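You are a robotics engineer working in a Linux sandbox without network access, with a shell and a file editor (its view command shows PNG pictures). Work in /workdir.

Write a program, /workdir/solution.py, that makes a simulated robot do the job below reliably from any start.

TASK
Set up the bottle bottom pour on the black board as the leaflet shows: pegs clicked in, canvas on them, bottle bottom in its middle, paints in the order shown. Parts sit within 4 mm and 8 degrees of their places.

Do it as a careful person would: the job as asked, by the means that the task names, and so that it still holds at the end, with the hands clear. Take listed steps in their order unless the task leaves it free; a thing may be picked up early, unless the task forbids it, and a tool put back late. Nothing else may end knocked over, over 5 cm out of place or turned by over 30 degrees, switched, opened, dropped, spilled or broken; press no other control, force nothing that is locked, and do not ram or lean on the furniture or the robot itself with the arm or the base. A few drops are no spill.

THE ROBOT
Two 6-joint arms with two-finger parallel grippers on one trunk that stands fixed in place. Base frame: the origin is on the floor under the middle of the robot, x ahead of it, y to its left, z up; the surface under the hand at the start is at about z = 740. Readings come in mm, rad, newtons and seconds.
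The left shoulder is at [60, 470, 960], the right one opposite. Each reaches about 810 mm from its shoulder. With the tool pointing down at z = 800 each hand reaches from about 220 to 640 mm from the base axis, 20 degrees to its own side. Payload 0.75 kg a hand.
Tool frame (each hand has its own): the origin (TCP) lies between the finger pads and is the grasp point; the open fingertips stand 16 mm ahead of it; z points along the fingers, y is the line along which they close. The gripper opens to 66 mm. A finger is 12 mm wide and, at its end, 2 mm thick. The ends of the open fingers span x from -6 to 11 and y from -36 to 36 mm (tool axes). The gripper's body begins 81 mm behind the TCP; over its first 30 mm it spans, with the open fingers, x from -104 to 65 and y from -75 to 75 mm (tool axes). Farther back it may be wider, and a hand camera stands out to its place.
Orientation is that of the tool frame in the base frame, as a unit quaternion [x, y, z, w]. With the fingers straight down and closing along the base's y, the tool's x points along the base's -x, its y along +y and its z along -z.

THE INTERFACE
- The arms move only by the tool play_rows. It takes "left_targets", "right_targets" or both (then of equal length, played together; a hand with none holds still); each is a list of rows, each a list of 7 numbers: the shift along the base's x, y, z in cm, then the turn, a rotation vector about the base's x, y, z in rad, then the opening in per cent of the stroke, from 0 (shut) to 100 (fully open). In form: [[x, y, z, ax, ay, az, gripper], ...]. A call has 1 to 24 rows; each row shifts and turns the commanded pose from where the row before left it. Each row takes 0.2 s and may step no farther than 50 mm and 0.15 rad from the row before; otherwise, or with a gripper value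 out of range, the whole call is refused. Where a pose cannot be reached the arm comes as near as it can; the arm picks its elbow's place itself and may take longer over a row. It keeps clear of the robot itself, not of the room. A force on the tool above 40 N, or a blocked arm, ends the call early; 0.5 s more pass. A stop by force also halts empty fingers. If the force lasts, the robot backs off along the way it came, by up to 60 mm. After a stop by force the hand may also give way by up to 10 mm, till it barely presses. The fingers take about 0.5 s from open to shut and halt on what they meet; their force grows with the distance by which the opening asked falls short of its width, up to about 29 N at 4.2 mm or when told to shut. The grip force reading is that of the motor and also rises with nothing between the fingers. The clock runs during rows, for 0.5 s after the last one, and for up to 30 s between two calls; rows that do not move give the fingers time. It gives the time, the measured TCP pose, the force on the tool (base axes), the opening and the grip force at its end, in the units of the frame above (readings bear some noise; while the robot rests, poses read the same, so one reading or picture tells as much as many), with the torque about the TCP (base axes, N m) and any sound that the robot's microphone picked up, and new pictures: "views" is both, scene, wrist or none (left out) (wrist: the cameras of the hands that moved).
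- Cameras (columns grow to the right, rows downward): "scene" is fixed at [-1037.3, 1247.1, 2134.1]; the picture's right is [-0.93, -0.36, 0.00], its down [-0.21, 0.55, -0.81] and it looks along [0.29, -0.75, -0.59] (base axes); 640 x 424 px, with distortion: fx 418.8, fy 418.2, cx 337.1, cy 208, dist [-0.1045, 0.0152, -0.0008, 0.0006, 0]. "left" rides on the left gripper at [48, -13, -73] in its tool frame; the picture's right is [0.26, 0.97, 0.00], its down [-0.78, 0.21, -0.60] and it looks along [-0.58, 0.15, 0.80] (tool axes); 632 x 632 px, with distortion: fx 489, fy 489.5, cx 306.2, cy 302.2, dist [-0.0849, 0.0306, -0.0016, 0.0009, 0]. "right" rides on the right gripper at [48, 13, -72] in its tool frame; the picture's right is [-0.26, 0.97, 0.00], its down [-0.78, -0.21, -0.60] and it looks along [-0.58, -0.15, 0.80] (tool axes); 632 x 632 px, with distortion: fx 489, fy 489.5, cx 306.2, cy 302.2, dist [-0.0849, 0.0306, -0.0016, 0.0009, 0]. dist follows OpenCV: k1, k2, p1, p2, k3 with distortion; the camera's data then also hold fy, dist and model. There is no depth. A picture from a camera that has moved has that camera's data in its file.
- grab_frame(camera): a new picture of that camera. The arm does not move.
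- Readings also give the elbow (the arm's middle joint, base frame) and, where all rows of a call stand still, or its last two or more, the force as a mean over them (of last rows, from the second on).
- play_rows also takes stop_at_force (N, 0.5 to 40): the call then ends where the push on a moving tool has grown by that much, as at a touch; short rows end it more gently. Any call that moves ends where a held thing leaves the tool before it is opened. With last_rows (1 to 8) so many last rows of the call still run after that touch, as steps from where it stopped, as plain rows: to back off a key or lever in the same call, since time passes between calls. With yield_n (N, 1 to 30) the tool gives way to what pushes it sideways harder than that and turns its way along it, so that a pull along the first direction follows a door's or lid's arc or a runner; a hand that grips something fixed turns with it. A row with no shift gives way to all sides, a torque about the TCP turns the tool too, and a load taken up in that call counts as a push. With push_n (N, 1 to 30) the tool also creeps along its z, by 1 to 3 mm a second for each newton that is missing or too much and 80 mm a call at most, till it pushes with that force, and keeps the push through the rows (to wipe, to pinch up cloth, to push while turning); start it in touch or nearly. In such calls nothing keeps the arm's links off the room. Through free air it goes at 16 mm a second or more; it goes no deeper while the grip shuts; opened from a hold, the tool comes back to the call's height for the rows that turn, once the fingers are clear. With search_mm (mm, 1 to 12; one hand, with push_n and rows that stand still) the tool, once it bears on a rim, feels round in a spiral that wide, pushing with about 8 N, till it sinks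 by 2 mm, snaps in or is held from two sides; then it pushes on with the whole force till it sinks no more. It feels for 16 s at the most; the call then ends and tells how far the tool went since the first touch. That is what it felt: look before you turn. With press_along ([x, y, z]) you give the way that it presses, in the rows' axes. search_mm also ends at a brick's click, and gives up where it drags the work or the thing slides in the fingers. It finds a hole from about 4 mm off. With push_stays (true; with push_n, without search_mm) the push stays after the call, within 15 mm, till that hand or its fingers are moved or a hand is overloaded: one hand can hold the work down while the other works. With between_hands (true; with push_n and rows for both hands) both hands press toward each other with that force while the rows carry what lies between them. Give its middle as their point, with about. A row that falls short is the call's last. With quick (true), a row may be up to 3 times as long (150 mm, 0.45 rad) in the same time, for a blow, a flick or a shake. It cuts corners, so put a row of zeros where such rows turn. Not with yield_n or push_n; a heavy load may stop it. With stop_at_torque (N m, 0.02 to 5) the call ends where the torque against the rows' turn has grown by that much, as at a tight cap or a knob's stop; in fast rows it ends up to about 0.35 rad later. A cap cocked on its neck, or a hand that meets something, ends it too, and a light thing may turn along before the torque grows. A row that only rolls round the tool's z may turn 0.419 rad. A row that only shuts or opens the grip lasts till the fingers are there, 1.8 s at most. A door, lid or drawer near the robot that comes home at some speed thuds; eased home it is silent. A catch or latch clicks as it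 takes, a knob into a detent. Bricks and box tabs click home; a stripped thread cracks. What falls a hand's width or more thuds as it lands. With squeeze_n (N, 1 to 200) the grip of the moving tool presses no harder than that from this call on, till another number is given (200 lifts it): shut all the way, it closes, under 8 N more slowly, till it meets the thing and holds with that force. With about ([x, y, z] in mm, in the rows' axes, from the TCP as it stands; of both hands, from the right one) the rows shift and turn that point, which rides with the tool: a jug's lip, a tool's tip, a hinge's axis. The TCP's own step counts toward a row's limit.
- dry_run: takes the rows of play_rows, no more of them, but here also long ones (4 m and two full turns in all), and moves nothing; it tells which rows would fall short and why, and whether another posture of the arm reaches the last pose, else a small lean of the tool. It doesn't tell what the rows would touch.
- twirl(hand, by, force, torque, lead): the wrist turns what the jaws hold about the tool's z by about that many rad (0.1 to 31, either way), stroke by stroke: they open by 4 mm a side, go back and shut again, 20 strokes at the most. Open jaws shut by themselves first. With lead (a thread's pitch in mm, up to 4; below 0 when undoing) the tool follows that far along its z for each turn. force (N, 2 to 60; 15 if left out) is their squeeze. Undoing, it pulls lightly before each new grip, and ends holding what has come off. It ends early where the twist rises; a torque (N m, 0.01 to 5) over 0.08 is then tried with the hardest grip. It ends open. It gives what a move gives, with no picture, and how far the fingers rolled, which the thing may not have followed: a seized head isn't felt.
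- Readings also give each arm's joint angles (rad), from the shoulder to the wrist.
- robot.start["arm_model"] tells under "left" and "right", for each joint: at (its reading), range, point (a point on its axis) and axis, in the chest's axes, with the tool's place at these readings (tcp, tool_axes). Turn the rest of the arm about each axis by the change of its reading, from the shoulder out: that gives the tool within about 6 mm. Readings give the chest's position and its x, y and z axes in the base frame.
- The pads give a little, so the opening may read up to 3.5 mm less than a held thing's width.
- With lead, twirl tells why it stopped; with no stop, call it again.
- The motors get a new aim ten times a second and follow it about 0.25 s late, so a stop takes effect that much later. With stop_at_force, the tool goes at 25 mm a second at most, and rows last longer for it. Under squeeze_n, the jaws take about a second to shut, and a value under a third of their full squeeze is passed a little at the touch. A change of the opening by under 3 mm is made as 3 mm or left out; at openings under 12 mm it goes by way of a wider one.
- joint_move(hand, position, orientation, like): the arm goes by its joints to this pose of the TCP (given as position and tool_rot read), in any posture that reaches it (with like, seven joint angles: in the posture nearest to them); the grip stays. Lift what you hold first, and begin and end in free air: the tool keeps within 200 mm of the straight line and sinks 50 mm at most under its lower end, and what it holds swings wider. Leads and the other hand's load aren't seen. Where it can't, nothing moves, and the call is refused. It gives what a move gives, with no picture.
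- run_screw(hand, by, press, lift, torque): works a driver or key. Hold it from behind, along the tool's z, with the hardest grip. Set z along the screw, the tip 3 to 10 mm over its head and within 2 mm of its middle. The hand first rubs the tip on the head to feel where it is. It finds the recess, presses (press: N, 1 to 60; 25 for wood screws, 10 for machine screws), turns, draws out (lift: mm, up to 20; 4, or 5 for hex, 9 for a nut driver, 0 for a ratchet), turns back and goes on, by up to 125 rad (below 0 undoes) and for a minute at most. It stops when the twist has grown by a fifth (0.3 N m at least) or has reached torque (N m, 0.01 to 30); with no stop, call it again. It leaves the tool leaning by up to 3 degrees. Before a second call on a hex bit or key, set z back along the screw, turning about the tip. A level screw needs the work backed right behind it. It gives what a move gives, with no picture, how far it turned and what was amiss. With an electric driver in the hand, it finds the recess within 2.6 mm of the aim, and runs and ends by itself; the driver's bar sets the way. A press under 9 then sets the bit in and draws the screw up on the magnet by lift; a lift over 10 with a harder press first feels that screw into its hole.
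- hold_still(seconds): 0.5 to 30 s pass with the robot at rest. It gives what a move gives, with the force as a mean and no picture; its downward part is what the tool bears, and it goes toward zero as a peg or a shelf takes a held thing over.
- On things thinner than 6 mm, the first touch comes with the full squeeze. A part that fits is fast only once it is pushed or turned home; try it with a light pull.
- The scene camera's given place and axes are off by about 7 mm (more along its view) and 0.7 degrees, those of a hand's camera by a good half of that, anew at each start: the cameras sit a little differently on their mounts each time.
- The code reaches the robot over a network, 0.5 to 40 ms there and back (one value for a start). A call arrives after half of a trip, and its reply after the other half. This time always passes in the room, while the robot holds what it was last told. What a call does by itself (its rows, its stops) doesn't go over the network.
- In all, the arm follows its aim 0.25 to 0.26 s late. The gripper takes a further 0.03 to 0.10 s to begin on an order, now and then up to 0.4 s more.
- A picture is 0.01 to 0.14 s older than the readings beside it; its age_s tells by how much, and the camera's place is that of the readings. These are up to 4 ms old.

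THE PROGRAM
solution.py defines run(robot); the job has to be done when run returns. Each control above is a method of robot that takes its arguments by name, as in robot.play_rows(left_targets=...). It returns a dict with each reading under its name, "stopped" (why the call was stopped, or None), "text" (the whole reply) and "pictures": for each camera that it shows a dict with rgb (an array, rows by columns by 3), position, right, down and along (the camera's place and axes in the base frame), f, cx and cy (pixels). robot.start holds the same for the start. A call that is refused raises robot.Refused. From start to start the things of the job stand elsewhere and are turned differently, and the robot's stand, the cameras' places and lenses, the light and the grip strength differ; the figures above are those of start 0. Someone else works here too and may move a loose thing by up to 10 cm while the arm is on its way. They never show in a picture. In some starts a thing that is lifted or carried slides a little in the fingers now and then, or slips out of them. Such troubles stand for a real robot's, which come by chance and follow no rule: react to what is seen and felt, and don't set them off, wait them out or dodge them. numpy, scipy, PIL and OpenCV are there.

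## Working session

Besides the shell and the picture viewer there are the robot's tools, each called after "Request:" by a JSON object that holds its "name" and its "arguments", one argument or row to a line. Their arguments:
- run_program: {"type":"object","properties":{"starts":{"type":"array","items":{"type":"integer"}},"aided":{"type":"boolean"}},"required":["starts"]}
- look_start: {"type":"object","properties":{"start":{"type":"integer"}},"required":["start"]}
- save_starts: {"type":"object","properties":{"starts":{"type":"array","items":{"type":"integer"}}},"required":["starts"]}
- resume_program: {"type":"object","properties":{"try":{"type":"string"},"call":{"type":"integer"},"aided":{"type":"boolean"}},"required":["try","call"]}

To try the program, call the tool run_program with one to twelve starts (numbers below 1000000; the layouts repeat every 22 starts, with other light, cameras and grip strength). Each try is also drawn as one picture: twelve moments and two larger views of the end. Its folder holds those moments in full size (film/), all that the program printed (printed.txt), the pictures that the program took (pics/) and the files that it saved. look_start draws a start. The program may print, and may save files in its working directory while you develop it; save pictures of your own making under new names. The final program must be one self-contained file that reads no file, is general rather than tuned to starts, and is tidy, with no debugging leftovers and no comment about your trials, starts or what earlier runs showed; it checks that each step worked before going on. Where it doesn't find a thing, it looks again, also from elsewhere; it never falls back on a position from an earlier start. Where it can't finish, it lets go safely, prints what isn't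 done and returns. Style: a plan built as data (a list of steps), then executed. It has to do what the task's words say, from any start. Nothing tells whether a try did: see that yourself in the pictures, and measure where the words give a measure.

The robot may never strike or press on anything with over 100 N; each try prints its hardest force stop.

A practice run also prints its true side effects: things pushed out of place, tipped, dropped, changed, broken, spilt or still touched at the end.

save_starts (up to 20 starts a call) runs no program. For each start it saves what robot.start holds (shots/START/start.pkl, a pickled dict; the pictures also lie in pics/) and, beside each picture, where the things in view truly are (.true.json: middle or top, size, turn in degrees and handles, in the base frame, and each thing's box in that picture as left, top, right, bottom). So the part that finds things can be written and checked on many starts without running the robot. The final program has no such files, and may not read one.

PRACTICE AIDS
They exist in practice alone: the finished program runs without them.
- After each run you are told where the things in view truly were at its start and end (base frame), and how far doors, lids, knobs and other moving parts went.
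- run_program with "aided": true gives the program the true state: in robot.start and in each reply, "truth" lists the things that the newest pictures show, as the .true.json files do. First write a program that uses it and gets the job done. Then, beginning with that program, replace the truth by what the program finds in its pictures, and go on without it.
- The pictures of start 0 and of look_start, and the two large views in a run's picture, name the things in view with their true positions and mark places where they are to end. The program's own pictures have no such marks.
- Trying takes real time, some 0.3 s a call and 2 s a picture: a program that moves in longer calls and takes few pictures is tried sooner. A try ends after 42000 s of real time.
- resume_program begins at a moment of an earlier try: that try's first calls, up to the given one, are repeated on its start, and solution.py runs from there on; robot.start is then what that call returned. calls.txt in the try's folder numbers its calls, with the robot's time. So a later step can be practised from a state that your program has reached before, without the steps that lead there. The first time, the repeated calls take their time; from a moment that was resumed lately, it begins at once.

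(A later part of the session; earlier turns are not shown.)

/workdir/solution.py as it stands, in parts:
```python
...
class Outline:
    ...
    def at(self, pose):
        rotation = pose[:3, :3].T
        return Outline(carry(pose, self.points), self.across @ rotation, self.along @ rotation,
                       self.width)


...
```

Request:
{"name": "run_program", "arguments": {
  "starts": [130,131,132,134,135,136,137,138,147,148],
  "aided": false
}}

```text
start 130: the program ran to its end; ended at 1321 s after 1109 calls; force stops 0; side effects: none; picture: runs/048_start130/film.png
truly, at the start (base frame, mm): black pouring board middle [548.0, 50.0, 750.0], turned -90.0 degrees; small blank canvas middle [598.0, 350.0, 787.0], turned -90.0 degrees; small bottle bottom middle [487.0, -156.0, 762.0], turned 29.0 degrees; navy paint pot middle [694.0, -267.0, 775.0], turned -148.0 degrees; white paint pot middle [556.0, -277.0, 775.0], turned 17.0 degrees; green paint pot middle [471.0, -237.0, 775.0], turned 8.0 degrees; yellow paint pot middle [366.0, -354.0, 760.0], turned -92.0 degrees; red peg middle [461.0, 473.0, 750.0], turned 63.0 degrees; red peg middle [448.0, 225.0, 749.0], turned -132.0 degrees; red peg middle [719.0, 248.0, 749.0], turned -142.0 degrees; red peg middle [407.0, 359.0, 758.0], turned 20.0 degrees; paint pot board middle [560.0, -247.0, 744.0], turned -88.0 degrees; canvas board middle [548.0, 350.0, 759.0], turned -90.0 degrees
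truly, at the end (base frame, mm): black pouring board middle [548.0, 50.0, 750.0], turned -90.0 degrees; small blank canvas middle [496.0, 51.0, 794.0], turned -90.0 degrees; small bottle bottom middle [497.0, 51.0, 815.0], turned 126.0 degrees; navy paint pot middle [649.0, 168.0, 775.0], turned -113.0 degrees; white paint pot middle [648.0, 108.0, 775.0], turned -173.0 degrees; turquoise paint pot middle [649.0, 50.0, 775.0], turned -165.0 degrees; green paint pot middle [648.0, -7.0, 775.0], turned -78.0 degrees; yellow paint pot middle [649.0, -66.0, 775.0], turned 89.0 degrees; canvas board middle [551.0, 350.0, 759.0], turned -90.0 degrees; paint pot board middle [560.0, -247.0, 744.0], turned -88.0 degrees
Trying again: the peg 1 is not where it was thought to be.
Trying again: the left arm did not arrive.
Trying again: the white paint has slipped from the fingers.
The pour is set up.

start 131: the program ran to its end; ended at 1079 s after 890 calls; force stops 0; side effects: none; picture: runs/048_start131/film.png
truly, at the start (base frame, mm): black pouring board middle [442.0, -54.0, 750.0], turned -92.0 degrees; small blank canvas middle [494.0, 263.0, 787.0], turned -98.0 degrees; small bottle bottom middle [520.0, -448.0, 762.0], turned 88.0 degrees; navy paint pot middle [634.0, -359.0, 760.0], turned 93.0 degrees; white paint pot middle [461.0, -271.0, 775.0], turned 72.0 degrees; turquoise paint pot middle [422.0, -504.0, 760.0], turned -179.0 degrees; green paint pot middle [560.0, -285.0, 775.0], turned -15.0 degrees; yellow paint pot middle [365.0, -322.0, 775.0], turned 113.0 degrees; red peg middle [370.0, 183.0, 759.0], turned 86.0 degrees; red peg middle [399.0, 332.0, 758.0], turned 41.0 degrees; red peg middle [305.0, 326.0, 758.0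], turned 1.0 degrees; red peg middle [397.0, 277.0, 758.0], turned 12.0 degrees; paint pot board middle [433.0, -344.0, 744.0], turned -90.0 degrees; canvas board middle [444.0, 270.0, 759.0], turned -98.0 degrees
truly, at the end (base frame, mm): black pouring board middle [442.0, -54.0, 750.0], turned -92.0 degrees; small blank canvas middle [390.0, -52.0, 794.0], turned -92.0 degrees; small bottle bottom middle [391.0, -53.0, 815.0], turned 123.0 degrees; navy paint pot middle [546.0, 58.0, 775.0], turned 122.0 degrees; white paint pot middle [544.0, 0.0, 775.0], turned -157.0 degrees; turquoise paint pot middle [542.0, -59.0, 775.0], turned 0.0 degrees; green paint pot middle [539.0, -116.0, 775.0], turned 21.0 degrees; yellow paint pot middle [536.0, -175.0, 775.0], turned 122.0 degrees; paint pot board middle [433.0, -344.0, 744.0], turned -90.0 degrees; canvas board middle [444.0, 270.0, 759.0], turned -98.0 degrees
Trying again: the navy paint has slipped from the fingers.
Trying again: the right arm did not arrive.
Trying again: the navy paint has slipped from the fingers.
The pour is set up.

start 132: the program ran to its end; ended at 1029 s after 864 calls; force stops 1, the hardest at 43 N; side effects: none; picture: runs/048_start132/film.png
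truly, at the start (base frame, mm): black pouring board middle [436.0, -47.0, 750.0], turned -91.0 degrees; small blank canvas middle [495.0, 250.0, 787.0], turned -91.0 degrees; small bottle bottom middle [338.0, -253.0, 762.0], turned -73.0 degrees; navy paint pot middle [395.0, -517.0, 760.0], turned 4.0 degrees; white paint pot middle [486.0, -294.0, 775.0], turned -133.0 degrees; turquoise paint pot middle [583.0, -441.0, 775.0], turned 34.0 degrees; green paint pot middle [348.0, -350.0, 775.0], turned -91.0 degrees; yellow paint pot middle [499.0, -393.0, 775.0], turned 24.0 degrees; red peg middle [522.0, 125.0, 749.0], turned -108.0 degrees; paint pot board middle [448.0, -350.0, 744.0], turned -90.0 degrees; canvas board middle [445.0, 252.0, 759.0], turned -91.0 degrees; pouring leaflet middle [786.0, -30.0, 873.0], turned -93.0 degrees
truly, at the end (base frame, mm): black pouring board middle [436.0, -47.0, 750.0], turned -91.0 degrees; small blank canvas middle [385.0, -47.0, 794.0], turned -91.0 degrees; small bottle bottom middle [385.0, -47.0, 815.0], turned -91.0 degrees; navy paint pot middle [537.0, 66.0, 775.0], turned 136.0 degrees; white paint pot middle [537.0, 9.0, 775.0], turned 129.0 degrees; turquoise paint pot middle [537.0, -49.0, 775.0], turned 6.0 degrees; green paint pot middle [536.0, -107.0, 775.0], turned 161.0 degrees; yellow paint pot middle [534.0, -165.0, 775.0], turned 62.0 degrees; paint pot board middle [448.0, -350.0, 744.0], turned -90.0 degrees; canvas board middle [448.0, 251.0, 759.0], turned -92.0 degrees
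Trying again: the peg 2 is not where it was thought to be.
The pour is set up.

start 134: the program ran to its end; ended at 1190 s after 988 calls; force stops 0; side effects: none; picture: runs/048_start134/film.png
truly, at the start (base frame, mm): black pouring board middle [462.0, -64.0, 750.0], turned -88.0 degrees; small blank canvas middle [485.0, 267.0, 787.0], turned -85.0 degrees; small bottle bottom middle [303.0, -291.0, 762.0], turned -152.0 degrees; navy paint pot middle [339.0, -426.0, 775.0], turned 176.0 degrees; white paint pot middle [448.0, -300.0, 775.0], turned -90.0 degrees; turquoise paint pot middle [382.0, -260.0, 775.0], turned 4.0 degrees; green paint pot middle [521.0, -270.0, 775.0], turned -18.0 degrees; yellow paint pot middle [654.0, -454.0, 760.0], turned -68.0 degrees; red peg middle [526.0, 138.0, 749.0], turned -95.0 degrees; red peg middle [442.0, 367.0, 759.0], turned -58.0 degrees; red peg middle [354.0, 260.0, 759.0], turned 5.0 degrees; red peg middle [296.0, 250.0, 758.0], turned 21.0 degrees; paint pot board middle [448.0, -350.0, 744.0], turned -90.0 degrees; canvas board middle [435.0, 262.0, 759.0], turned -85.0 degrees
truly, at the end (base frame, mm): black pouring board middle [462.0, -64.0, 750.0], turned -88.0 degrees; small blank canvas middle [410.0, -66.0, 794.0], turned -88.0 degrees; small bottle bottom middle [410.0, -65.0, 815.0], turned -160.0 degrees; navy paint pot middle [558.0, 55.0, 775.0], turned -5.0 degrees; white paint pot middle [560.0, -1.0, 775.0], turned 149.0 degrees; turquoise paint pot middle [562.0, -60.0, 775.0], turned -124.0 degrees; green paint pot middle [563.0, -118.0, 775.0], turned -126.0 degrees; yellow paint pot middle [566.0, -177.0, 775.0], turned 80.0 degrees; red peg middle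 [346.0, -5.0, 768.0], turned 10.0 degrees; red peg middle [470.0, -1.0, 768.0], turned 55.0 degrees; paint pot board middle [448.0, -350.0, 744.0], turned -90.0 degrees; canvas board middle [436.0, 262.0, 759.0], turned -85.0 degrees
Trying again: something is in the way of the left hand.
The pour is set up.

start 135: the program ran to its end; ended at 1130 s after 936 calls; force stops 0; side effects: none; picture: runs/048_start135/film.png
truly, at the start (base frame, mm): black pouring board middle [453.0, -62.0, 750.0], turned -88.0 degrees; small blank canvas middle [517.0, 247.0, 787.0], turned -89.0 degrees; small bottle bottom middle [347.0, -362.0, 762.0], turned 101.0 degrees; navy paint pot middle [631.0, -346.0, 761.0], turned -62.0 degrees; white paint pot middle [521.0, -422.0, 775.0], turned -165.0 degrees; turquoise paint pot middle [313.0, -462.0, 775.0], turned -22.0 degrees; green paint pot middle [532.0, -306.0, 775.0], turned -75.0 degrees; yellow paint pot middle [400.0, -444.0, 775.0], turned 33.0 degrees; red peg middle [334.0, 380.0, 749.0], turned 61.0 degrees; red peg middle [400.0, 280.0, 758.0], turned 153.0 degrees; red peg middle [331.0, 101.0, 749.0], turned 56.0 degrees; red peg middle [379.0, 185.0, 758.0], turned 14.0 degrees; paint pot board middle [435.0, -380.0, 744.0], turned -85.0 degrees; canvas board middle [467.0, 246.0, 759.0], turned -89.0 degrees
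truly, at the end (base frame, mm): black pouring board middle [453.0, -62.0, 750.0], turned -88.0 degrees; small blank canvas middle [402.0, -64.0, 794.0], turned -88.0 degrees; small bottle bottom middle [401.0, -64.0, 815.0], turned 128.0 degrees; navy paint pot middle [549.0, 58.0, 775.0], turned -148.0 degrees; white paint pot middle [552.0, -1.0, 775.0], turned 87.0 degrees; turquoise paint pot middle [553.0, -59.0, 775.0], turned -106.0 degrees; green paint pot middle [554.0, -118.0, 775.0], turned -171.0 degrees; yellow paint pot middle [557.0, -175.0, 775.0], turned -123.0 degrees; paint pot board middle [435.0, -380.0, 744.0], turned -85.0 degrees; canvas board middle [467.0, 246.0, 759.0], turned -89.0 degrees
Trying again: the peg 2 is not where it was thought to be.
Trying again: the navy paint is not where it was thought to be.
The pour is set up.

start 136: the program ran to its end; ended at 1333 s after 1089 calls; force stops 0; side effects: none; picture: runs/048_start136/film.png
truly, at the start (base frame, mm): black pouring board middle [454.0, -14.0, 750.0], turned -93.0 degrees; small blank canvas middle [487.0, 336.0, 787.0], turned -94.0 degrees; small bottle bottom middle [329.0, -284.0, 762.0], turned 135.0 degrees; navy paint pot middle [652.0, -422.0, 761.0], turned 111.0 degrees; white paint pot middle [478.0, -306.0, 775.0], turned 60.0 degrees; turquoise paint pot middle [261.0, -397.0, 760.0], turned -96.0 degrees; green paint pot middle [653.0, -325.0, 760.0], turned -115.0 degrees; yellow paint pot middle [456.0, -399.0, 775.0], turned -89.0 degrees; red peg middle [424.0, 236.0, 758.0], turned 50.0 degrees; red peg middle [363.0, 239.0, 758.0], turned 116.0 degrees; red peg middle [291.0, 255.0, 758.0], turned 89.0 degrees; red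 peg middle [375.0, 290.0, 758.0], turned 13.0 degrees; paint pot board middle [456.0, -349.0, 744.0], turned -89.0 degrees
truly, at the end (base frame, mm): black pouring board middle [454.0, -14.0, 750.0], turned -93.0 degrees; small blank canvas middle [402.0, -11.0, 794.0], turned -93.0 degrees; small bottle bottom middle [402.0, -10.0, 815.0], turned 51.0 degrees; navy paint pot middle [559.0, 96.0, 775.0], turned -17.0 degrees; white paint pot middle [557.0, 39.0, 775.0], turned -31.0 degrees; turquoise paint pot middle [553.0, -21.0, 775.0], turned 157.0 degrees; green paint pot middle [550.0, -78.0, 775.0], turned -118.0 degrees; yellow paint pot middle [548.0, -134.0, 775.0], turned 161.0 degrees; canvas board middle [438.0, 340.0, 759.0], turned -94.0 degrees; paint pot board middle [456.0, -349.0, 744.0], turned -89.0 degrees
Trying again: the peg 1 is not where it was thought to be.
Trying again: the green paint has slipped from the fingers.
The pour is set up.

start 137: the program ran to its end; ended at 1120 s after 915 calls; force stops 0; side effects: none; picture: runs/048_start137/film.png
truly, at the start (base frame, mm): black pouring board middle [456.0, -67.0, 750.0], turned 2.0 degrees; small blank canvas middle [490.0, 245.0, 787.0], turned -90.0 degrees; small bottle bottom middle [332.0, -324.0, 762.0], turned -171.0 degrees; navy paint pot middle [493.0, -369.0, 775.0], turned -157.0 degrees; white paint pot middle [586.0, -456.0, 775.0], turned 172.0 degrees; turquoise paint pot middle [375.0, -435.0, 775.0], turned -9.0 degrees; green paint pot middle [586.0, -273.0, 775.0], turned -70.0 degrees; yellow paint pot middle [455.0, -447.0, 775.0], turned 25.0 degrees; red peg middle [369.0, 235.0, 759.0], turned -165.0 degrees; red peg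 middle [377.0, 159.0, 758.0], turned 21.0 degrees; red peg middle [416.0, 373.0, 749.0], turned 106.0 degrees; red peg middle [343.0, 344.0, 758.0], turned 27.0 degrees; canvas board middle [440.0, 245.0, 759.0], turned -90.0 degrees; paint pot board middle [448.0, -350.0, 744.0], turned -90.0 degrees
truly, at the end (base frame, mm): black pouring board middle [456.0, -68.0, 750.0], turned 2.0 degrees; small blank canvas middle [458.0, -121.0, 794.0], turned -88.0 degrees; small bottle bottom middle [458.0, -119.0, 815.0], turned -142.0 degrees; navy paint pot middle [335.0, 27.0, 775.0], turned -113.0 degrees; white paint pot middle [396.0, 29.0, 775.0], turned -155.0 degrees; turquoise paint pot middle [452.0, 32.0, 775.0], turned 149.0 degrees; green paint pot middle [510.0, 35.0, 775.0], turned -147.0 degrees; yellow paint pot middle [567.0, 37.0, 775.0], turned -97.0 degrees; red peg middle [523.0, -179.0, 768.0], turned -107.0 degrees; red peg middle [399.0, -184.0, 767.0], turned 150.0 degrees; paint pot board middle [448.0, -350.0, 744.0], turned -90.0 degrees; canvas board middle [440.0, 245.0, 759.0], turned -90.0 degrees
Trying again: the peg 2 is not where it was thought to be.
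The pour is set up.

start 138: the program ran to its end; ended at 1320 s after 1071 calls; force stops 0; side effects: none; picture: runs/048_start138/film.png
truly, at the start (base frame, mm): black pouring board middle [503.0, 40.0, 750.0], turned -85.0 degrees; small blank canvas middle [548.0, 350.0, 787.0], turned -90.0 degrees; small bottle bottom middle [531.0, -375.0, 759.0], turned 174.0 degrees; navy paint pot middle [643.0, -407.0, 761.0], turned -10.0 degrees; white paint pot middle [628.0, -273.0, 775.0], turned 121.0 degrees; turquoise paint pot middle [375.0, -281.0, 775.0], turned -70.0 degrees; green paint pot middle [496.0, -289.0, 775.0], turned 61.0 degrees; red peg middle [375.0, 447.0, 758.0], turned -60.0 degrees; red peg middle [515.0, 471.0, 751.0], turned 14.0 degrees; red peg middle [418.0, 419.0, 759.0], turned 29.0 degrees; red peg middle [445.0, 231.0, 755.0], turned -130.0 degrees; paint pot board middle [498.0, -250.0, 744.0], turned -90.0 degrees
truly, at the end (base frame, mm): black pouring board middle [503.0, 40.0, 750.0], turned -85.0 degrees; small blank canvas middle [452.0, 34.0, 794.0], turned -85.0 degrees; small bottle bottom middle [450.0, 35.0, 815.0], turned -13.0 degrees; navy paint pot middle [591.0, 164.0, 775.0], turned 147.0 degrees; white paint pot middle [598.0, 105.0, 775.0], turned 96.0 degrees; turquoise paint pot middle [603.0, 48.0, 775.0], turned -95.0 degrees; green paint pot middle [608.0, -9.0, 775.0], turned -161.0 degrees; yellow paint pot middle [613.0, -68.0, 775.0], turned 44.0 degrees; canvas board middle [498.0, 350.0, 759.0], turned -90.0 degrees; paint pot board middle [498.0, -250.0, 744.0], turned -90.0 degrees
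Trying again: the peg 3 is not where it was thought to be.
Trying again: the navy paint has slipped from the fingers.
The pour is set up.

start 147: the program ran to its end; ended at 1258 s after 1041 calls; force stops 0; side effects: none; picture: runs/048_start147/film.png
truly, at the start (base frame, mm): black pouring board middle [509.0, -52.0, 750.0], turned -94.0 degrees; small blank canvas middle [538.0, 254.0, 787.0], turned -99.0 degrees; small bottle bottom middle [395.0, -332.0, 762.0], turned -63.0 degrees; navy paint pot middle [356.0, -422.0, 775.0], turned -102.0 degrees; white paint pot middle [509.0, -374.0, 775.0], turned 19.0 degrees; turquoise paint pot middle [480.0, -281.0, 775.0], turned -154.0 degrees; green paint pot middle [581.0, -348.0, 775.0], turned -97.0 degrees; yellow paint pot middle [490.0, -464.0, 775.0], turned -154.0 degrees; red peg middle [344.0, 124.0, 750.0], turned 77.0 degrees; red peg middle [364.0, 368.0, 758.0], turned 31.0 degrees; red peg middle [489.0, 162.0, 758.0], turned -8.0 degrees; paint pot board middle [496.0, -371.0, 744.0], turned -83.0 degrees; canvas board middle [489.0, 262.0, 759.0], turned -99.0 degrees; pouring leaflet middle [807.0, -146.0, 873.0], turned -83.0 degrees
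truly, at the end (base frame, mm): black pouring board middle [509.0, -52.0, 750.0], turned -94.0 degrees; small blank canvas middle [457.0, -48.0, 794.0], turned -94.0 degrees; small bottle bottom middle [460.0, -49.0, 815.0], turned -167.0 degrees; navy paint pot middle [617.0, 57.0, 775.0], turned -93.0 degrees; white paint pot middle [613.0, 0.0, 775.0], turned -61.0 degrees; turquoise paint pot middle [609.0, -58.0, 775.0], turned -12.0 degrees; green paint pot middle [604.0, -116.0, 775.0], turned -147.0 degrees; yellow paint pot middle [602.0, -175.0, 775.0], turned 115.0 degrees; paint pot board middle [496.0, -371.0, 744.0], turned -83.0 degrees; canvas board middle [489.0, 262.0, 759.0], turned -99.0 degrees
Trying again: the turquoise paint has slipped from the fingers.
The pour is set up.

start 148: the program ran to its end; ended at 1204 s after 1011 calls; force stops 0; side effects: none; picture: runs/048_start148/film.png
truly, at the start (base frame, mm): black pouring board middle [456.0, -99.0, 750.0], turned 83.0 degrees; small blank canvas middle [486.0, 249.0, 787.0], turned -90.0 degrees; small bottle bottom middle [347.0, -369.0, 762.0], turned 179.0 degrees; navy paint pot middle [450.0, -311.0, 775.0], turned -31.0 degrees; white paint pot middle [437.0, -440.0, 775.0], turned -63.0 degrees; turquoise paint pot middle [595.0, -512.0, 775.0], turned 85.0 degrees; green paint pot middle [570.0, -326.0, 775.0], turned 175.0 degrees; yellow paint pot middle [386.0, -565.0, 760.0], turned 177.0 degrees; red peg middle [370.0, 256.0, 759.0], turned 54.0 degrees; red peg middle [380.0, 206.0, 758.0], turned 102.0 degrees; red peg middle [332.0, 148.0, 758.0], turned 51.0 degrees; red peg middle [482.0, 147.0, 759.0], turned 17.0 degrees; paint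 pot board middle [454.0, -402.0, 744.0], turned -94.0 degrees; canvas board middle [436.0, 249.0, 759.0], turned -90.0 degrees; pouring leaflet middle [743.0, -55.0, 873.0], turned -89.0 degrees
truly, at the end (base frame, mm): black pouring board middle [456.0, -99.0, 750.0], turned 83.0 degrees; small blank canvas middle [509.0, -106.0, 794.0], turned -97.0 degrees; small bottle bottom middle [508.0, -106.0, 815.0], turned 83.0 degrees; navy paint pot middle [344.0, -202.0, 775.0], turned -11.0 degrees; white paint pot middle [350.0, -145.0, 775.0], turned -30.0 degrees; turquoise paint pot middle [357.0, -88.0, 775.0], turned 145.0 degrees; green paint pot middle [364.0, -28.0, 775.0], turned -104.0 degrees; yellow paint pot middle [370.0, 28.0, 775.0], turned 7.0 degrees; red peg middle [453.0, -36.0, 768.0], turned 80.0 degrees; red peg middle [576.0, -51.0, 767.0], turned -144.0 degrees; paint pot board middle [454.0, -402.0, 744.0], turned -94.0 degrees; canvas board middle [436.0, 249.0, 759.0], turned -90.0 degrees
Trying again: the right arm did not arrive.
Trying again: the bottle bottom has slipped from the fingers.
The pour is set up.
```

```bash
cd /workdir; md5sum solution.py final_v1.py; cat > fin.py <<'E'
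import numpy as np
def check(R):
    for s,(b,c,d,*p) in R.items():
        a=np.radians(b[2]); M=np.array([[np.cos(a),-np.sin(a)],[np.sin(a),np.cos(a)]]); at=lambda u,v:np.array(b[:2])+M@(u,v); n=np.linalg.norm
        print(s,'canvas %.1f mm %d deg | dome %.1f (from canvas middle %.1f) | pots'%(n(c[:2]-at(0,-52)),(c[2]-b[2]+45)%90-45,n(d-at(0,-52)),n(np.subtract(d,c[:2]))),' '.join('%.1f'%n(q-at(58*(k-2),100)) for k,q in enumerate(p)))
if __name__=='__main__': check({
130:[(548,50,-90),(496,51,-90),(497,51),(649,168),(648,108),(649,50),(648,-7),(649,-66)],
131:[(442,-54,-92),(390,-52,-92),(391,-53),(546,58),(544,0),(542,-59),(539,-116),(536,-175)],
132:[(436,-47,-91),(385,-47,-91),(385,-47),(537,66),(537,9),(537,-49),(536,-107),(534,-165)],
134:[(462,-64,-88),(410,-66,-88),(410,-65),(558,55),(560,-1),(562,-60),(563,-118),(566,-177)],
135:[(453,-62,-88),(402,-64,-88),(401,-64),(549,58),(552,-1),(553,-59),(554,-118),(557,-175)],
136:[(454,-14,-93),(402,-11,-93),(402,-10),(559,96),(557,39),(553,-21),(550,-78),(548,-134)],
137:[(456,-68,2),(458,-121,-88),(458,-119),(335,27),(396,29),(452,32),(510,35),(567,37)],
138:[(503,40,-85),(452,34,-85),(450,35),(591,164),(598,105),(603,48),(608,-9),(613,-68)],
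147:[(509,-52,-94),(457,-48,-94),(460,-49),(617,57),(613,0),(609,-58),(604,-116),(602,-175)],
148:[(456,-99,83),(509,-106,-97),(508,-106),(344,-202),(350,-145),(357,-88),(364,-28),(370,28)]})
E
python fin.py; ls runs/048_start132; grep -vE '^[0-9]+ [0-9.]+ s [a-z_]+$' runs/048_start132/calls.txt | head; python - <<'E'
from PIL import Image
print(Image.open('/workdir/runs/048_start132/film.png').size)
E
```

```text
90a9ad42a0732cb0db7a9719873a996f  solution.py
90a9ad42a0732cb0db7a9719873a996f  final_v1.py
130 canvas 1.0 mm 0 deg | dome 1.4 (from canvas middle 1.0) | pots 2.2 0.0 1.0 1.0 1.0
131 canvas 0.2 mm 0 deg | dome 1.3 (from canvas middle 1.4) | pots 0.4 0.5 1.5 1.1 2.5
132 canvas 1.3 mm 0 deg | dome 1.3 (from canvas middle 0.0) | pots 1.6 0.2 1.0 1.1 0.3
134 canvas 0.2 mm 0 deg | dome 0.8 (from canvas middle 1.0) | pots 0.4 1.5 0.5 1.1 0.6
135 canvas 1.0 mm 0 deg | dome 0.2 (from canvas middle 1.0) | pots 0.6 1.2 0.5 1.8 0.6
136 canvas 0.3 mm 0 deg | dome 1.3 (from canvas middle 1.0) | pots 1.1 0.3 2.0 1.2 1.1
137 canvas 1.0 mm 0 deg | dome 1.0 (from canvas middle 2.0) | pots 1.8 1.7 0.5 1.1 1.8
138 canvas 1.7 mm 0 deg | dome 1.3 (from canvas middle 2.2) | pots 1.5 1.6 0.8 0.3 1.2
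147 canvas 0.4 mm 0 deg | dome 2.9 (from canvas middle 3.2) | pots 0.3 1.1 1.0 1.1 1.4
148 canvas 1.5 mm 0 deg | dome 0.8 (from canvas middle 1.0) | pots 1.4 0.7 1.2 1.3 0.9
calls.txt
film
film.png
pics
printed.txt
solution.py
(1280, 1000)
```

View /workdir/runs/048_start132/film.png

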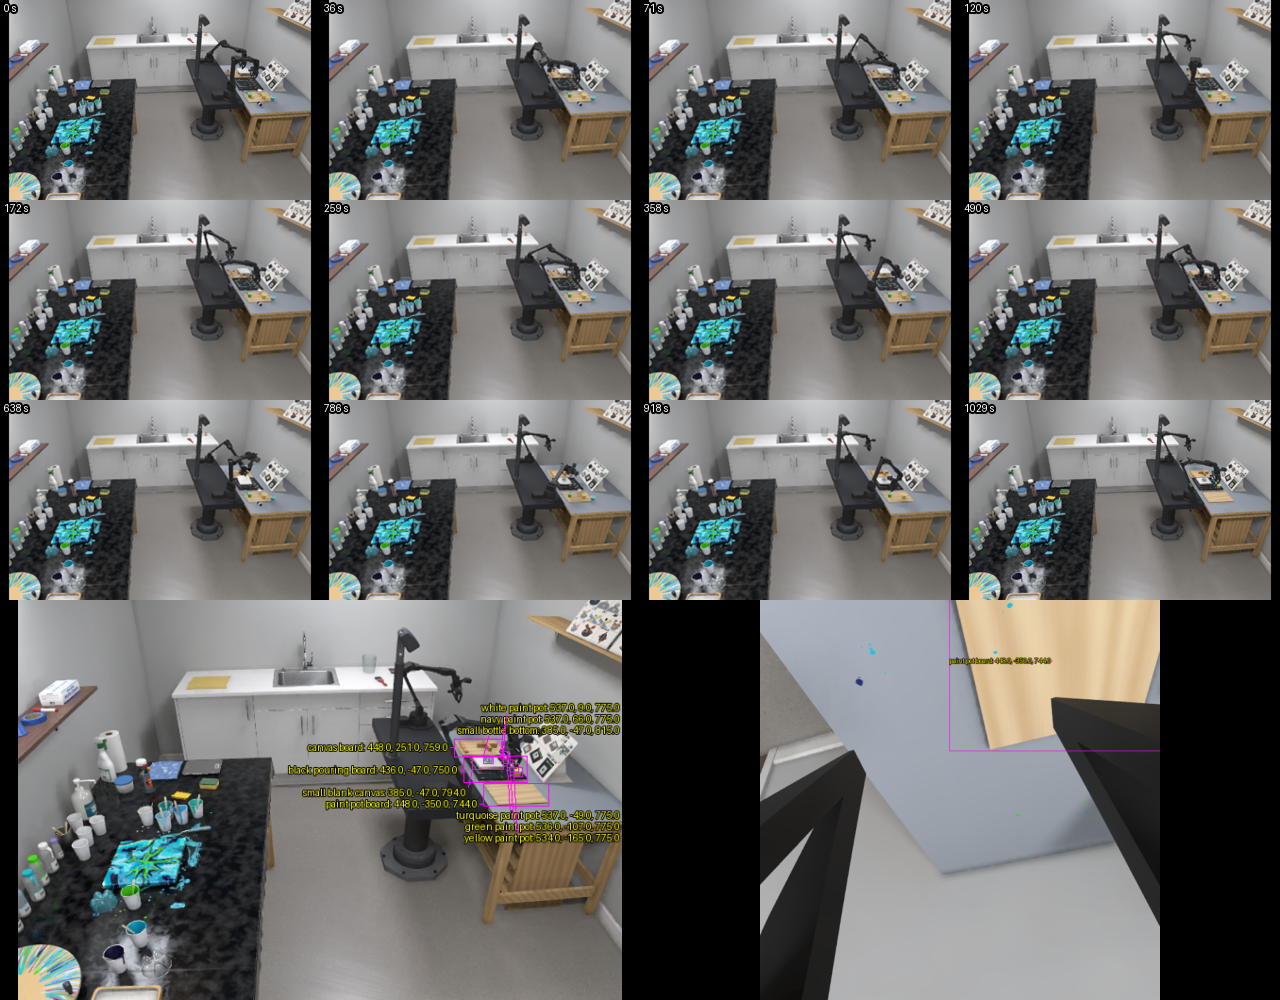

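```bash
cd /workdir && md5sum solution.py final_v1.py && ls runs | grep 048 && ls runs/048_start132 && ls runs/048_start132/pics | tail -8 && cat runs/048_start132/printed.txt | head -60
```

```text
90a9ad42a0732cb0db7a9719873a996f  solution.py
90a9ad42a0732cb0db7a9719873a996f  final_v1.py
048_start130
048_start131
048_start132
048_start134
048_start135
048_start136
048_start137
048_start138
048_start147
048_start148
calls.txt
film
film.png
pics
printed.txt
solution.py
905_right.json
905_right.png
909_right.json
909_right.png
914_right.json
914_right.png
919_right.json
919_right.png
Trying again: the peg 2 is not where it was thought to be.
The pour is set up.
```

```bash
cd /workdir; wc -l p/*.py
```

```text
   130 p/10_geometry.py
   103 p/20_body.py
   222 p/30_view.py
    51 p/40_board.py
   280 p/42_shapes.py
   320 p/50_arm.py
    57 p/60_calibrate.py
   513 p/70_parts.py
   207 p/80_lookout.py
   357 p/85_worker.py
    42 p/90_run.py
  2282 total
```

```bash
cd /workdir && cat p/85_worker.py && cat p/90_run.py
```

```text
# ------------------------------------------------------------------------------ handling

@dataclass
class Step:
    """A part, its place in the frame of the board and the way in which it is seated there."""
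    part: Part
    place: np.ndarray
    seat: callable
    slack: float = 0.0


class Worker(Lookout):
    """Takes parts, carries them and sets them down, and checks each of these by sight."""

    def __init__(self, robot):
        super().__init__(robot)
        self.carried = self.held = self.grip = self.way_out = self.attempt = None
        self.setbacks = 0

    # Taking and letting go.

    def withdraw(self):
        """Takes the hand back the way by which it came among the things."""
        if self.way_out:
            (arm, pose, opening), self.way_out = self.way_out, None
            if not self.held:
                arm.grip(opening)
            elif arm.squeeze < self.carried.squeeze:
                arm.grip(0, self.carried.squeeze)
            arm.glide(pose, 6)

    def take(self, part, hold):
        """Picks a part up, making sure at each stage that it still is where it was."""
        arm, grips, self.attempt = hold.arm, hold.grips, hold
        self.go(arm, hold.hover)
        arm.grip(grips.opening)
        self.way_out = arm, arm.tool, grips.opening
        self.confirm(part, [arm.photograph()], hold.pose)
        for distance, tolerance in ((20, 2.0), (0, 1.3)):
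            correction = part.pose @ inverse(hold.pose)
            arm.approach(shift(*hold.way * distance) @ correction @ hold.tool, tolerance)
            self.confirm(part, [arm.photograph()], part.pose)
        grip = inverse(hold.pose) @ hold.tool
        grip = grip @ shift(*carry(inverse(part.pose @ grip), arm.tool[:3, 3]) * [1, 0, 1])
        arm.grip(0, part.squeeze)
        part.lose(part.pose)
        if not -5 < arm.gap - grips.width < 4 + 8 * (part is self.scene.canvas):
            raise Trouble(f'the fingers missed the {part.name}')
        self.keep(arm, part, grips, part.hanging(grip))
        self.way_out, self.setbacks = (arm, correction @ arm.tool_at(hold.lifted), grips.opening), 0
        self.withdraw()

    def keep(self, arm, part, grips, grip):
        self.carried, self.held, self.grip = part, (arm, part.keeping(grips, grip)), grip
        balls = part.shape.balls()
        arm.load = np.c_[carry(inverse(grip), balls[:, :3]), balls[:, 3]]

    def let_go(self, way=Z):
        """Opens the fingers, wider than they must where there is room along their way out."""
        arm, grips = self.held
        self.carried.lose(arm.tool @ inverse(self.grip))
        self.held, arm.load = None, np.zeros((0, 4))
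        tools = shift(*np.outer(way, np.linspace(0, HOVER, 5))) @ arm.tool
        for opening in np.minimum(grips.opening + np.array([10, 5, 0]), STROKE):
            hand = hand_balls(opening)
            if clearance(carry(tools, hand[:, :3]), hand[:, 3], self.scene.blocks()).min() > 5:
                break
        arm.grip(opening)

    def release(self, part, hold):
        """Opens the fingers, withdraws the hand and looks at where the part has come to rest."""
        arm = hold.arm
        self.let_go(hold.way)
        self.way_out, self.attempt = (arm, shift(*hold.way * HOVER) @ arm.tool, arm.opening), None
        self.withdraw()
        part.pose, self.board_state = hold.pose, 'known'
        try:
            views = self.look_around(hold.pose[:3, 3], 200 + part.shape.radius, 2)
        finally:
            part.lose(hold.pose)
        self.confirm(part, views, self.board_shift(views, part, hold.pose) @ hold.pose)

    def board_shift(self, views, part, pose):
        """How the board has shifted, as the views show it past a part at some pose."""
        board, covers = self.scene.board, [part.shape.block(pose)]
        if self.held and part is self.scene.canvas:
            covers += self.held[0].body()
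        self.track_board(views, covers)
        return self.scene.board @ inverse(board)

    # Carrying.

    def inspect_grip(self, part):
        """Looks at how the part lies in the hand, and returns the views.

        The hand that holds the canvas sees it edge-on only, so the other hand looks at that.
        """
        arm, grips = self.held
        if arm.gap < grips.width - 8:
            self.let_go()
            raise Trouble(f'the {part.name} has slipped from the fingers')
        if part is self.scene.canvas:
            views = self.look_around((arm.tool @ inverse(self.grip))[:3, 3], 330, 2)
        else:
            views = [arm.photograph()]
        pivot, close = shift(PAD_X, 0, FINGERTIP - 6), [view.within(arm.tool) for view in views]
        before = inverse(self.grip)
        steady = part.fit(close, before, [0.6, 0.5, 0.6, 0.02, 0.015, 0.02], (2, 1.2, 1))
        slid = [part.fit(close, pose, [4, 0.7, 4, 0.03, 0.25, 0.03], (7, 5, 3, 2, 1, 1))
                for pose in pivot @ turn(1, part.swivels) @ inverse(pivot) @ before]
        fit = max([steady, *slid], key=lambda fit: fit.score - 0.1 * (fit is not steady)
                  - 0.1 * norm(difference(fit.pose, steady.pose)[3:]))
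        if fit.share > 0.5 and fit.hits > 12:
            self.keep(arm, part, grips, inverse(part.spun_like(fit.pose, before)))
        return views

    def realign(self, part, hold):
        """Looks at the part in the hand and at the board, and corrects a hold for any shift."""
        grip, views = self.grip, self.inspect_grip(part)
        pose = self.board_shift(views, part, hold.arm.tool @ inverse(self.grip)) @ hold.pose
        tool = pose @ self.grip @ inverse(hold.pose @ grip) @ hold.tool
        change = difference(tool, hold.tool)
        if norm(change[:3]) > 5 or norm(change[3:]) > 0.1:
            raise Trouble(f'the {part.name} has slid in the fingers')
        hold.pose, hold.tool = pose, tool

    def bring(self, part, goal, pose):
        """Carries the part in the hand over a pose, or wherever is best on the way to its goal.

        Returns the hold that sets it down there.
        """
        self.inspect_grip(part)
        arm, grips = self.held
        holds = {} if pose is None else holds_with(self.scene, arm, part, pose, grips, True)
        hold = next(iter(holds.values()), None)
        if hold is None or hold.cost > 5.5:
            _, hold = plan_move(self.scene, self.arms, part, goal, self.held, self.setbacks > 2)
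        self.attempt = hold
        self.go(arm, hold.lifted)
        self.way_out = arm, arm.tool, grips.opening
        self.realign(part, hold)
        return hold

    # The ways to seat a part.

    def set_down(self, part, hold):
        hold.arm.approach(shift(z=18) @ hold.tool, 2.0)
        self.realign(part, hold)
        hold.arm.approach(shift(z=-0.7) @ hold.tool, 1.3)

    def set_aside(self, part, hold):
        """On open ground a part is down as soon as it bears on it."""
        if hold.arm.creep(shift(z=18) @ hold.tool):
            self.realign(part, hold)
            hold.arm.creep(shift(z=-1) @ hold.tool)

    def plug_in(self, part, hold):
        """Feels for the hole with the pin of a peg, then clicks it in."""
        arm = hold.arm
        arm.sounds = ''
        for offset in [0 * Z, 0 * Z, *circle(1.5, 5), *circle(3, 8)]:
            arm.approach(shift(*offset + 15 * Z) @ hold.tool, 2.0)
            self.realign(part, hold)
            arm.approach(shift(*offset + 13.5 * Z) @ hold.tool, 1.3)
            arm.glide(shift(*offset + 5 * Z) @ hold.tool, 3)
            reached = difference(arm.tool, hold.tool)[:3]
            part.clicked = reached[2] < 9.2 and arm.click(shift(*reached[:2]) @ hold.tool)
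            if part.clicked or difference(arm.tool, hold.tool)[2] < 8.3:
                return
        raise Trouble(f'the {part.name} does not find its hole')

    def press_home(self, part, goal):
        """Presses with the shut fingers on a peg that stands in its hole but has not clicked."""
        holds = [hold for arm in self.arms
                 for hold in holds_with(self.scene, arm, part, goal, part.thumb, True).values()]
        if not holds:
            raise Stuck(f'no hand can press the {part.name}')
        hold = min(holds, key=lambda hold: hold.cost)
        arm = hold.arm
        self.go(arm, hold.hover)
        arm.grip(0, part.squeeze)
        self.way_out = arm, arm.tool, 0
        arm.approach(shift(z=8) @ hold.tool, 1.3)
        arm.sounds = ''
        part.clicked = arm.click(hold.tool) or part.pressed
        part.pressed = True
        part.lose(goal)

    def lay_down(self, part, hold):
        """Sets the hanging edge of the canvas on the far pegs, lowers the edge that is held with a
        light grip, and slides the canvas until it is seen to lie in its place.
        """
        arm = hold.arm
        pitch = math.asin(-hold.tool[2, 2])
        hinge = hold.pose @ shift(69.5, 0, CANVAS.bottom)
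        tilted = hinge @ turn(1, pitch) @ inverse(hinge) @ hold.pose @ self.grip
        arm.approach(shift(z=10) @ tilted, 2.0)
        arm.approach(tilted, 2.0)
        arm.grip(0, 5)
        level = shift(z=1.5) @ hold.tool
        arm.approach(level, 2.0)
        for _ in range(5):
            views = self.look_around(hold.pose[:3, 3], 330, 2)
            hold.pose = self.board_shift(views, part, hold.pose) @ hold.pose
            fit = part.fit(views, hold.pose, [8, 8, 2, 0.03, 0.03, 0.1], (12, 8, 5, 3, 2, 1.2))
            error = difference(fit.pose, hold.pose)
            point = carry(hold.pose @ inverse(fit.pose), arm.tool[:3, 3])
            aligned = norm(error[:2]) < 1.3 and abs(error[5]) < rad(3)
            if fit.share < 0.6 or aligned and arm.tool[2, 3] - point[2] < 1.5:
                break
            level = make_pose((turn(2, -error[5]) @ level)[:3, :3], point - 0.5 * Z)
            arm.approach(level, 2.0)

    # Making room.

    def push_canvas(self, push):
        arm, canvas = push.arm, self.scene.canvas
        self.go(arm, push.hover)
        arm.grip(0)
        self.way_out = arm, arm.tool, 0
        arm.approach(push.start, 2.0)
        canvas.lose(push.result)
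        arm.creep(push.end)
        self.way_out = arm, shift(*HOVER * Z - 10 * push.result[:3, 0]) @ arm.tool, 0
        self.withdraw()
        self.locate(canvas)

    def uncover(self, peg):
        """Slides the canvas along its stand, off a peg that may be hidden or hemmed in by it."""
        push = plan_push(self.scene, self.arms, peg)
        if push:
            self.push_canvas(push)

    def clear_canvas(self):
        """Takes the bottle bottom off the canvas, if it stands there."""
        scene, dome, canvas = self.scene, self.scene.dome, self.scene.canvas.pose
        if dome.pose is not None and CANVAS.block(canvas).distance(dome.pose[:3, 3]) < 20:
            for pose, _ in stopovers(scene, dome, self.arms):
                if norm((pose - canvas)[:3, 3]) > 180:
                    self.work_on(Step(dome, inverse(scene.board) @ pose, Worker.set_aside, 40))
                    return

    # Following the plan.

    def goal(self, step):
        """The place of a part. On the canvas it is halfway to where the canvas has its middle."""
        goal, canvas = self.scene.board @ step.place, self.scene.canvas.pose
        if step.part is self.scene.dome and canvas is not None and norm((canvas - goal)[:2, 3]) < 5:
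            goal[:2, 3] += (canvas - goal)[:2, 3] / 2
        return goal

    def in_place(self, step):
        known = self.board_state != 'lost' and step.part.pose is not None
        return known and step.part.seated(self.goal(step), step.slack)

    def seek(self, part, stuck):
        """Finds a part if it is lost. A peg that has eluded one search may be under the canvas."""
        if self.scene.canvas.pose is None:
            self.locate(self.scene.canvas)
        if part.pose is None:
            if stuck and part in self.scene.pegs:
                self.uncover(part)
            self.locate(part)

    def advance(self, step):
        """Moves a part to its goal, or to a stop on the way there."""
        part, goal, pose = step.part, self.goal(step), None
        if not self.held:
            if part in self.scene.pegs and part.in_hole(goal):
                return self.press_home(part, goal)
            if part in self.scene.pegs and hindrance(self.scene, self.arms, part) > 12:
                self.uncover(part)
            if part is self.scene.canvas:
                self.clear_canvas()
            source, target = plan_move(self.scene, self.arms, part, goal)
            self.take(part, source)
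            pose = target.pose
        hold = self.bring(part, goal, pose)
        arrived = norm(hold.pose[:3, 3] - goal[:3, 3]) < 6
        (step.seat if arrived else Worker.set_aside)(self, part, hold)
        self.release(part, hold)

    def work_on(self, step):
        """Works on a step until it is done, or has been tried too often."""
        part, stuck = step.part, 0
        for _ in range(16):
            try:
                self.withdraw()
                if self.board_state == 'lost':
                    self.locate_board()
                if not self.held:
                    self.seek(part, stuck)
                if self.in_place(step):
                    return
                self.advance(step)
            except Trouble as trouble:
                report(trouble)
                if self.attempt:
                    self.attempt.arm.failures.append(self.attempt.tool)
                self.setbacks, self.attempt = self.setbacks + 1, None
                if isinstance(trouble, Stuck):
                    stuck += 1
                    self.start_afresh(part)
                if stuck > 3:
                    break
        raise Trouble(f'the {part.name} cannot be set in place')

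    def start_afresh(self, part):
        """Puts down what the hand holds, on open ground if it can, and forgets where it lies."""
        if self.held:
            arm, grips = self.held
            spots = self.scene.free_spots(part) if part.attitudes else np.zeros((0, 3))
            steps = (spots - carry(arm.tool, arm.load[:, :3]).mean(0)) * [1, 1, 0]
            options = arm.solve(shift(*steps.T) @ arm.tool, np.sign(arm.q[4]))
            with contextlib.suppress(Trouble):
                self.make_way(arm)
                above = arm.easiest(options, self.blocks(arm), 5)
                if above is not None:
                    self.go(arm, above)
                self.way_out = arm, arm.tool, grips.opening
                arm.creep(shift(z=TABLE - carry(arm.tool, arm.load[:, :3])[:, 2].min()) @ arm.tool)
            self.let_go()
        elif part.pose is not None:
            part.lose(part.pose)

    def review(self, plan):
        """Looks at the finished board; a part that is not seen in its place counts as lost."""
        views = self.look_around(self.scene.board[:3, 3], 360, 4)
        self.track_board(views)
        for step in plan:
            if step.part not in self.scene.pegs:
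                self.confirm(step.part, views, step.part.pose)

    def execute(self, plan):
        """Takes the steps in their order, and takes up again any that has come undone."""
        for _ in range(4):
            for step in plan:
                self.work_on(step)
                step.slack = 1.2
            try:
                self.review(plan)
            except Trouble as trouble:
                report(trouble)
            if all(map(self.in_place, plan)):
                return

    def retire(self):
        """Lets go of anything still held and takes both hands clear."""
        with contextlib.suppress(Trouble):
            if self.held:
                self.start_afresh(self.carried)
            self.withdraw()
        for arm in self.arms:
            with contextlib.suppress(Trouble):
                self.park(arm)


# ------------------------------------------------------------------------------ the job

def make_plan(scene, paints):
    """The steps in their order: pegs, canvas, bottle bottom, then the paints."""
    return [*(Step(peg, shift(*hole + 6.5 * Z), Worker.plug_in)
              for peg, hole in zip(scene.pegs, HOLES)),
            Step(scene.canvas, shift(*SQUARE_MIDDLE + 33 * Z), Worker.lay_down),
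            Step(scene.dome, shift(*SQUARE_MIDDLE + 54.5 * Z), Worker.set_down),
            *(Step(scene.pots[paint], shift(*socket + 13.5 * Z), Worker.set_down)
              for paint, socket in zip(paints, SOCKETS))]


def report(trouble):
    print(f'Trying again: {trouble}.')


def persist(action):
    """Gives an action three tries."""
    for _ in range(2):
        try:
            return action()
        except Trouble as trouble:
            report(trouble)
    return action()


def run(robot):
    worker, plan = Worker(robot), []
    try:
        persist(worker.calibrate)
        paints = persist(worker.read_leaflet)
        persist(worker.survey)
        plan = make_plan(worker.scene, paints)
        worker.execute(plan)
    except Trouble as trouble:
        print(f'Giving up: {trouble}.')
    worker.retire()
    undone = [step.part.name for step in plan if not worker.in_place(step)]
    if plan and not undone:
        print('The pour is set up.')
    else:
        print(f'Not in place: {", ".join(undone) or "all parts"}.')
```

```bash
cd /workdir && grep -n -i -E "force|stop|block" runs/048_start132/calls.txt | head -40; head -5 runs/048_start132/calls.txt; for s in 130 131 132 134 135 136 137 138 147 148; do echo "== $s"; cat runs/048_start$s/printed.txt; grep -c -i click runs/048_start$s/calls.txt; done
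```

```text
1 1.3 s joint_move
2 2.5 s joint_move
3 3.8 s joint_move
4 4.7 s play_rows
5 5.9 s joint_move
== 130
Trying again: the peg 1 is not where it was thought to be.
Trying again: the left arm did not arrive.
Trying again: the white paint has slipped from the fingers.
The pour is set up.
0
== 131
Trying again: the navy paint has slipped from the fingers.
Trying again: the right arm did not arrive.
Trying again: the navy paint has slipped from the fingers.
The pour is set up.
0
== 132
Trying again: the peg 2 is not where it was thought to be.
The pour is set up.
0
== 134
Trying again: something is in the way of the left hand.
The pour is set up.
0
== 135
Trying again: the peg 2 is not where it was thought to be.
Trying again: the navy paint is not where it was thought to be.
The pour is set up.
0
== 136
Trying again: the peg 1 is not where it was thought to be.
Trying again: the green paint has slipped from the fingers.
The pour is set up.
0
== 137
Trying again: the peg 2 is not where it was thought to be.
The pour is set up.
0
== 138
Trying again: the peg 3 is not where it was thought to be.
Trying again: the navy paint has slipped from the fingers.
The pour is set up.
0
== 147
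Trying again: the turquoise paint has slipped from the fingers.
The pour is set up.
0
== 148
Trying again: the right arm did not arrive.
Trying again: the bottle bottom has slipped from the fingers.
The pour is set up.
0
```

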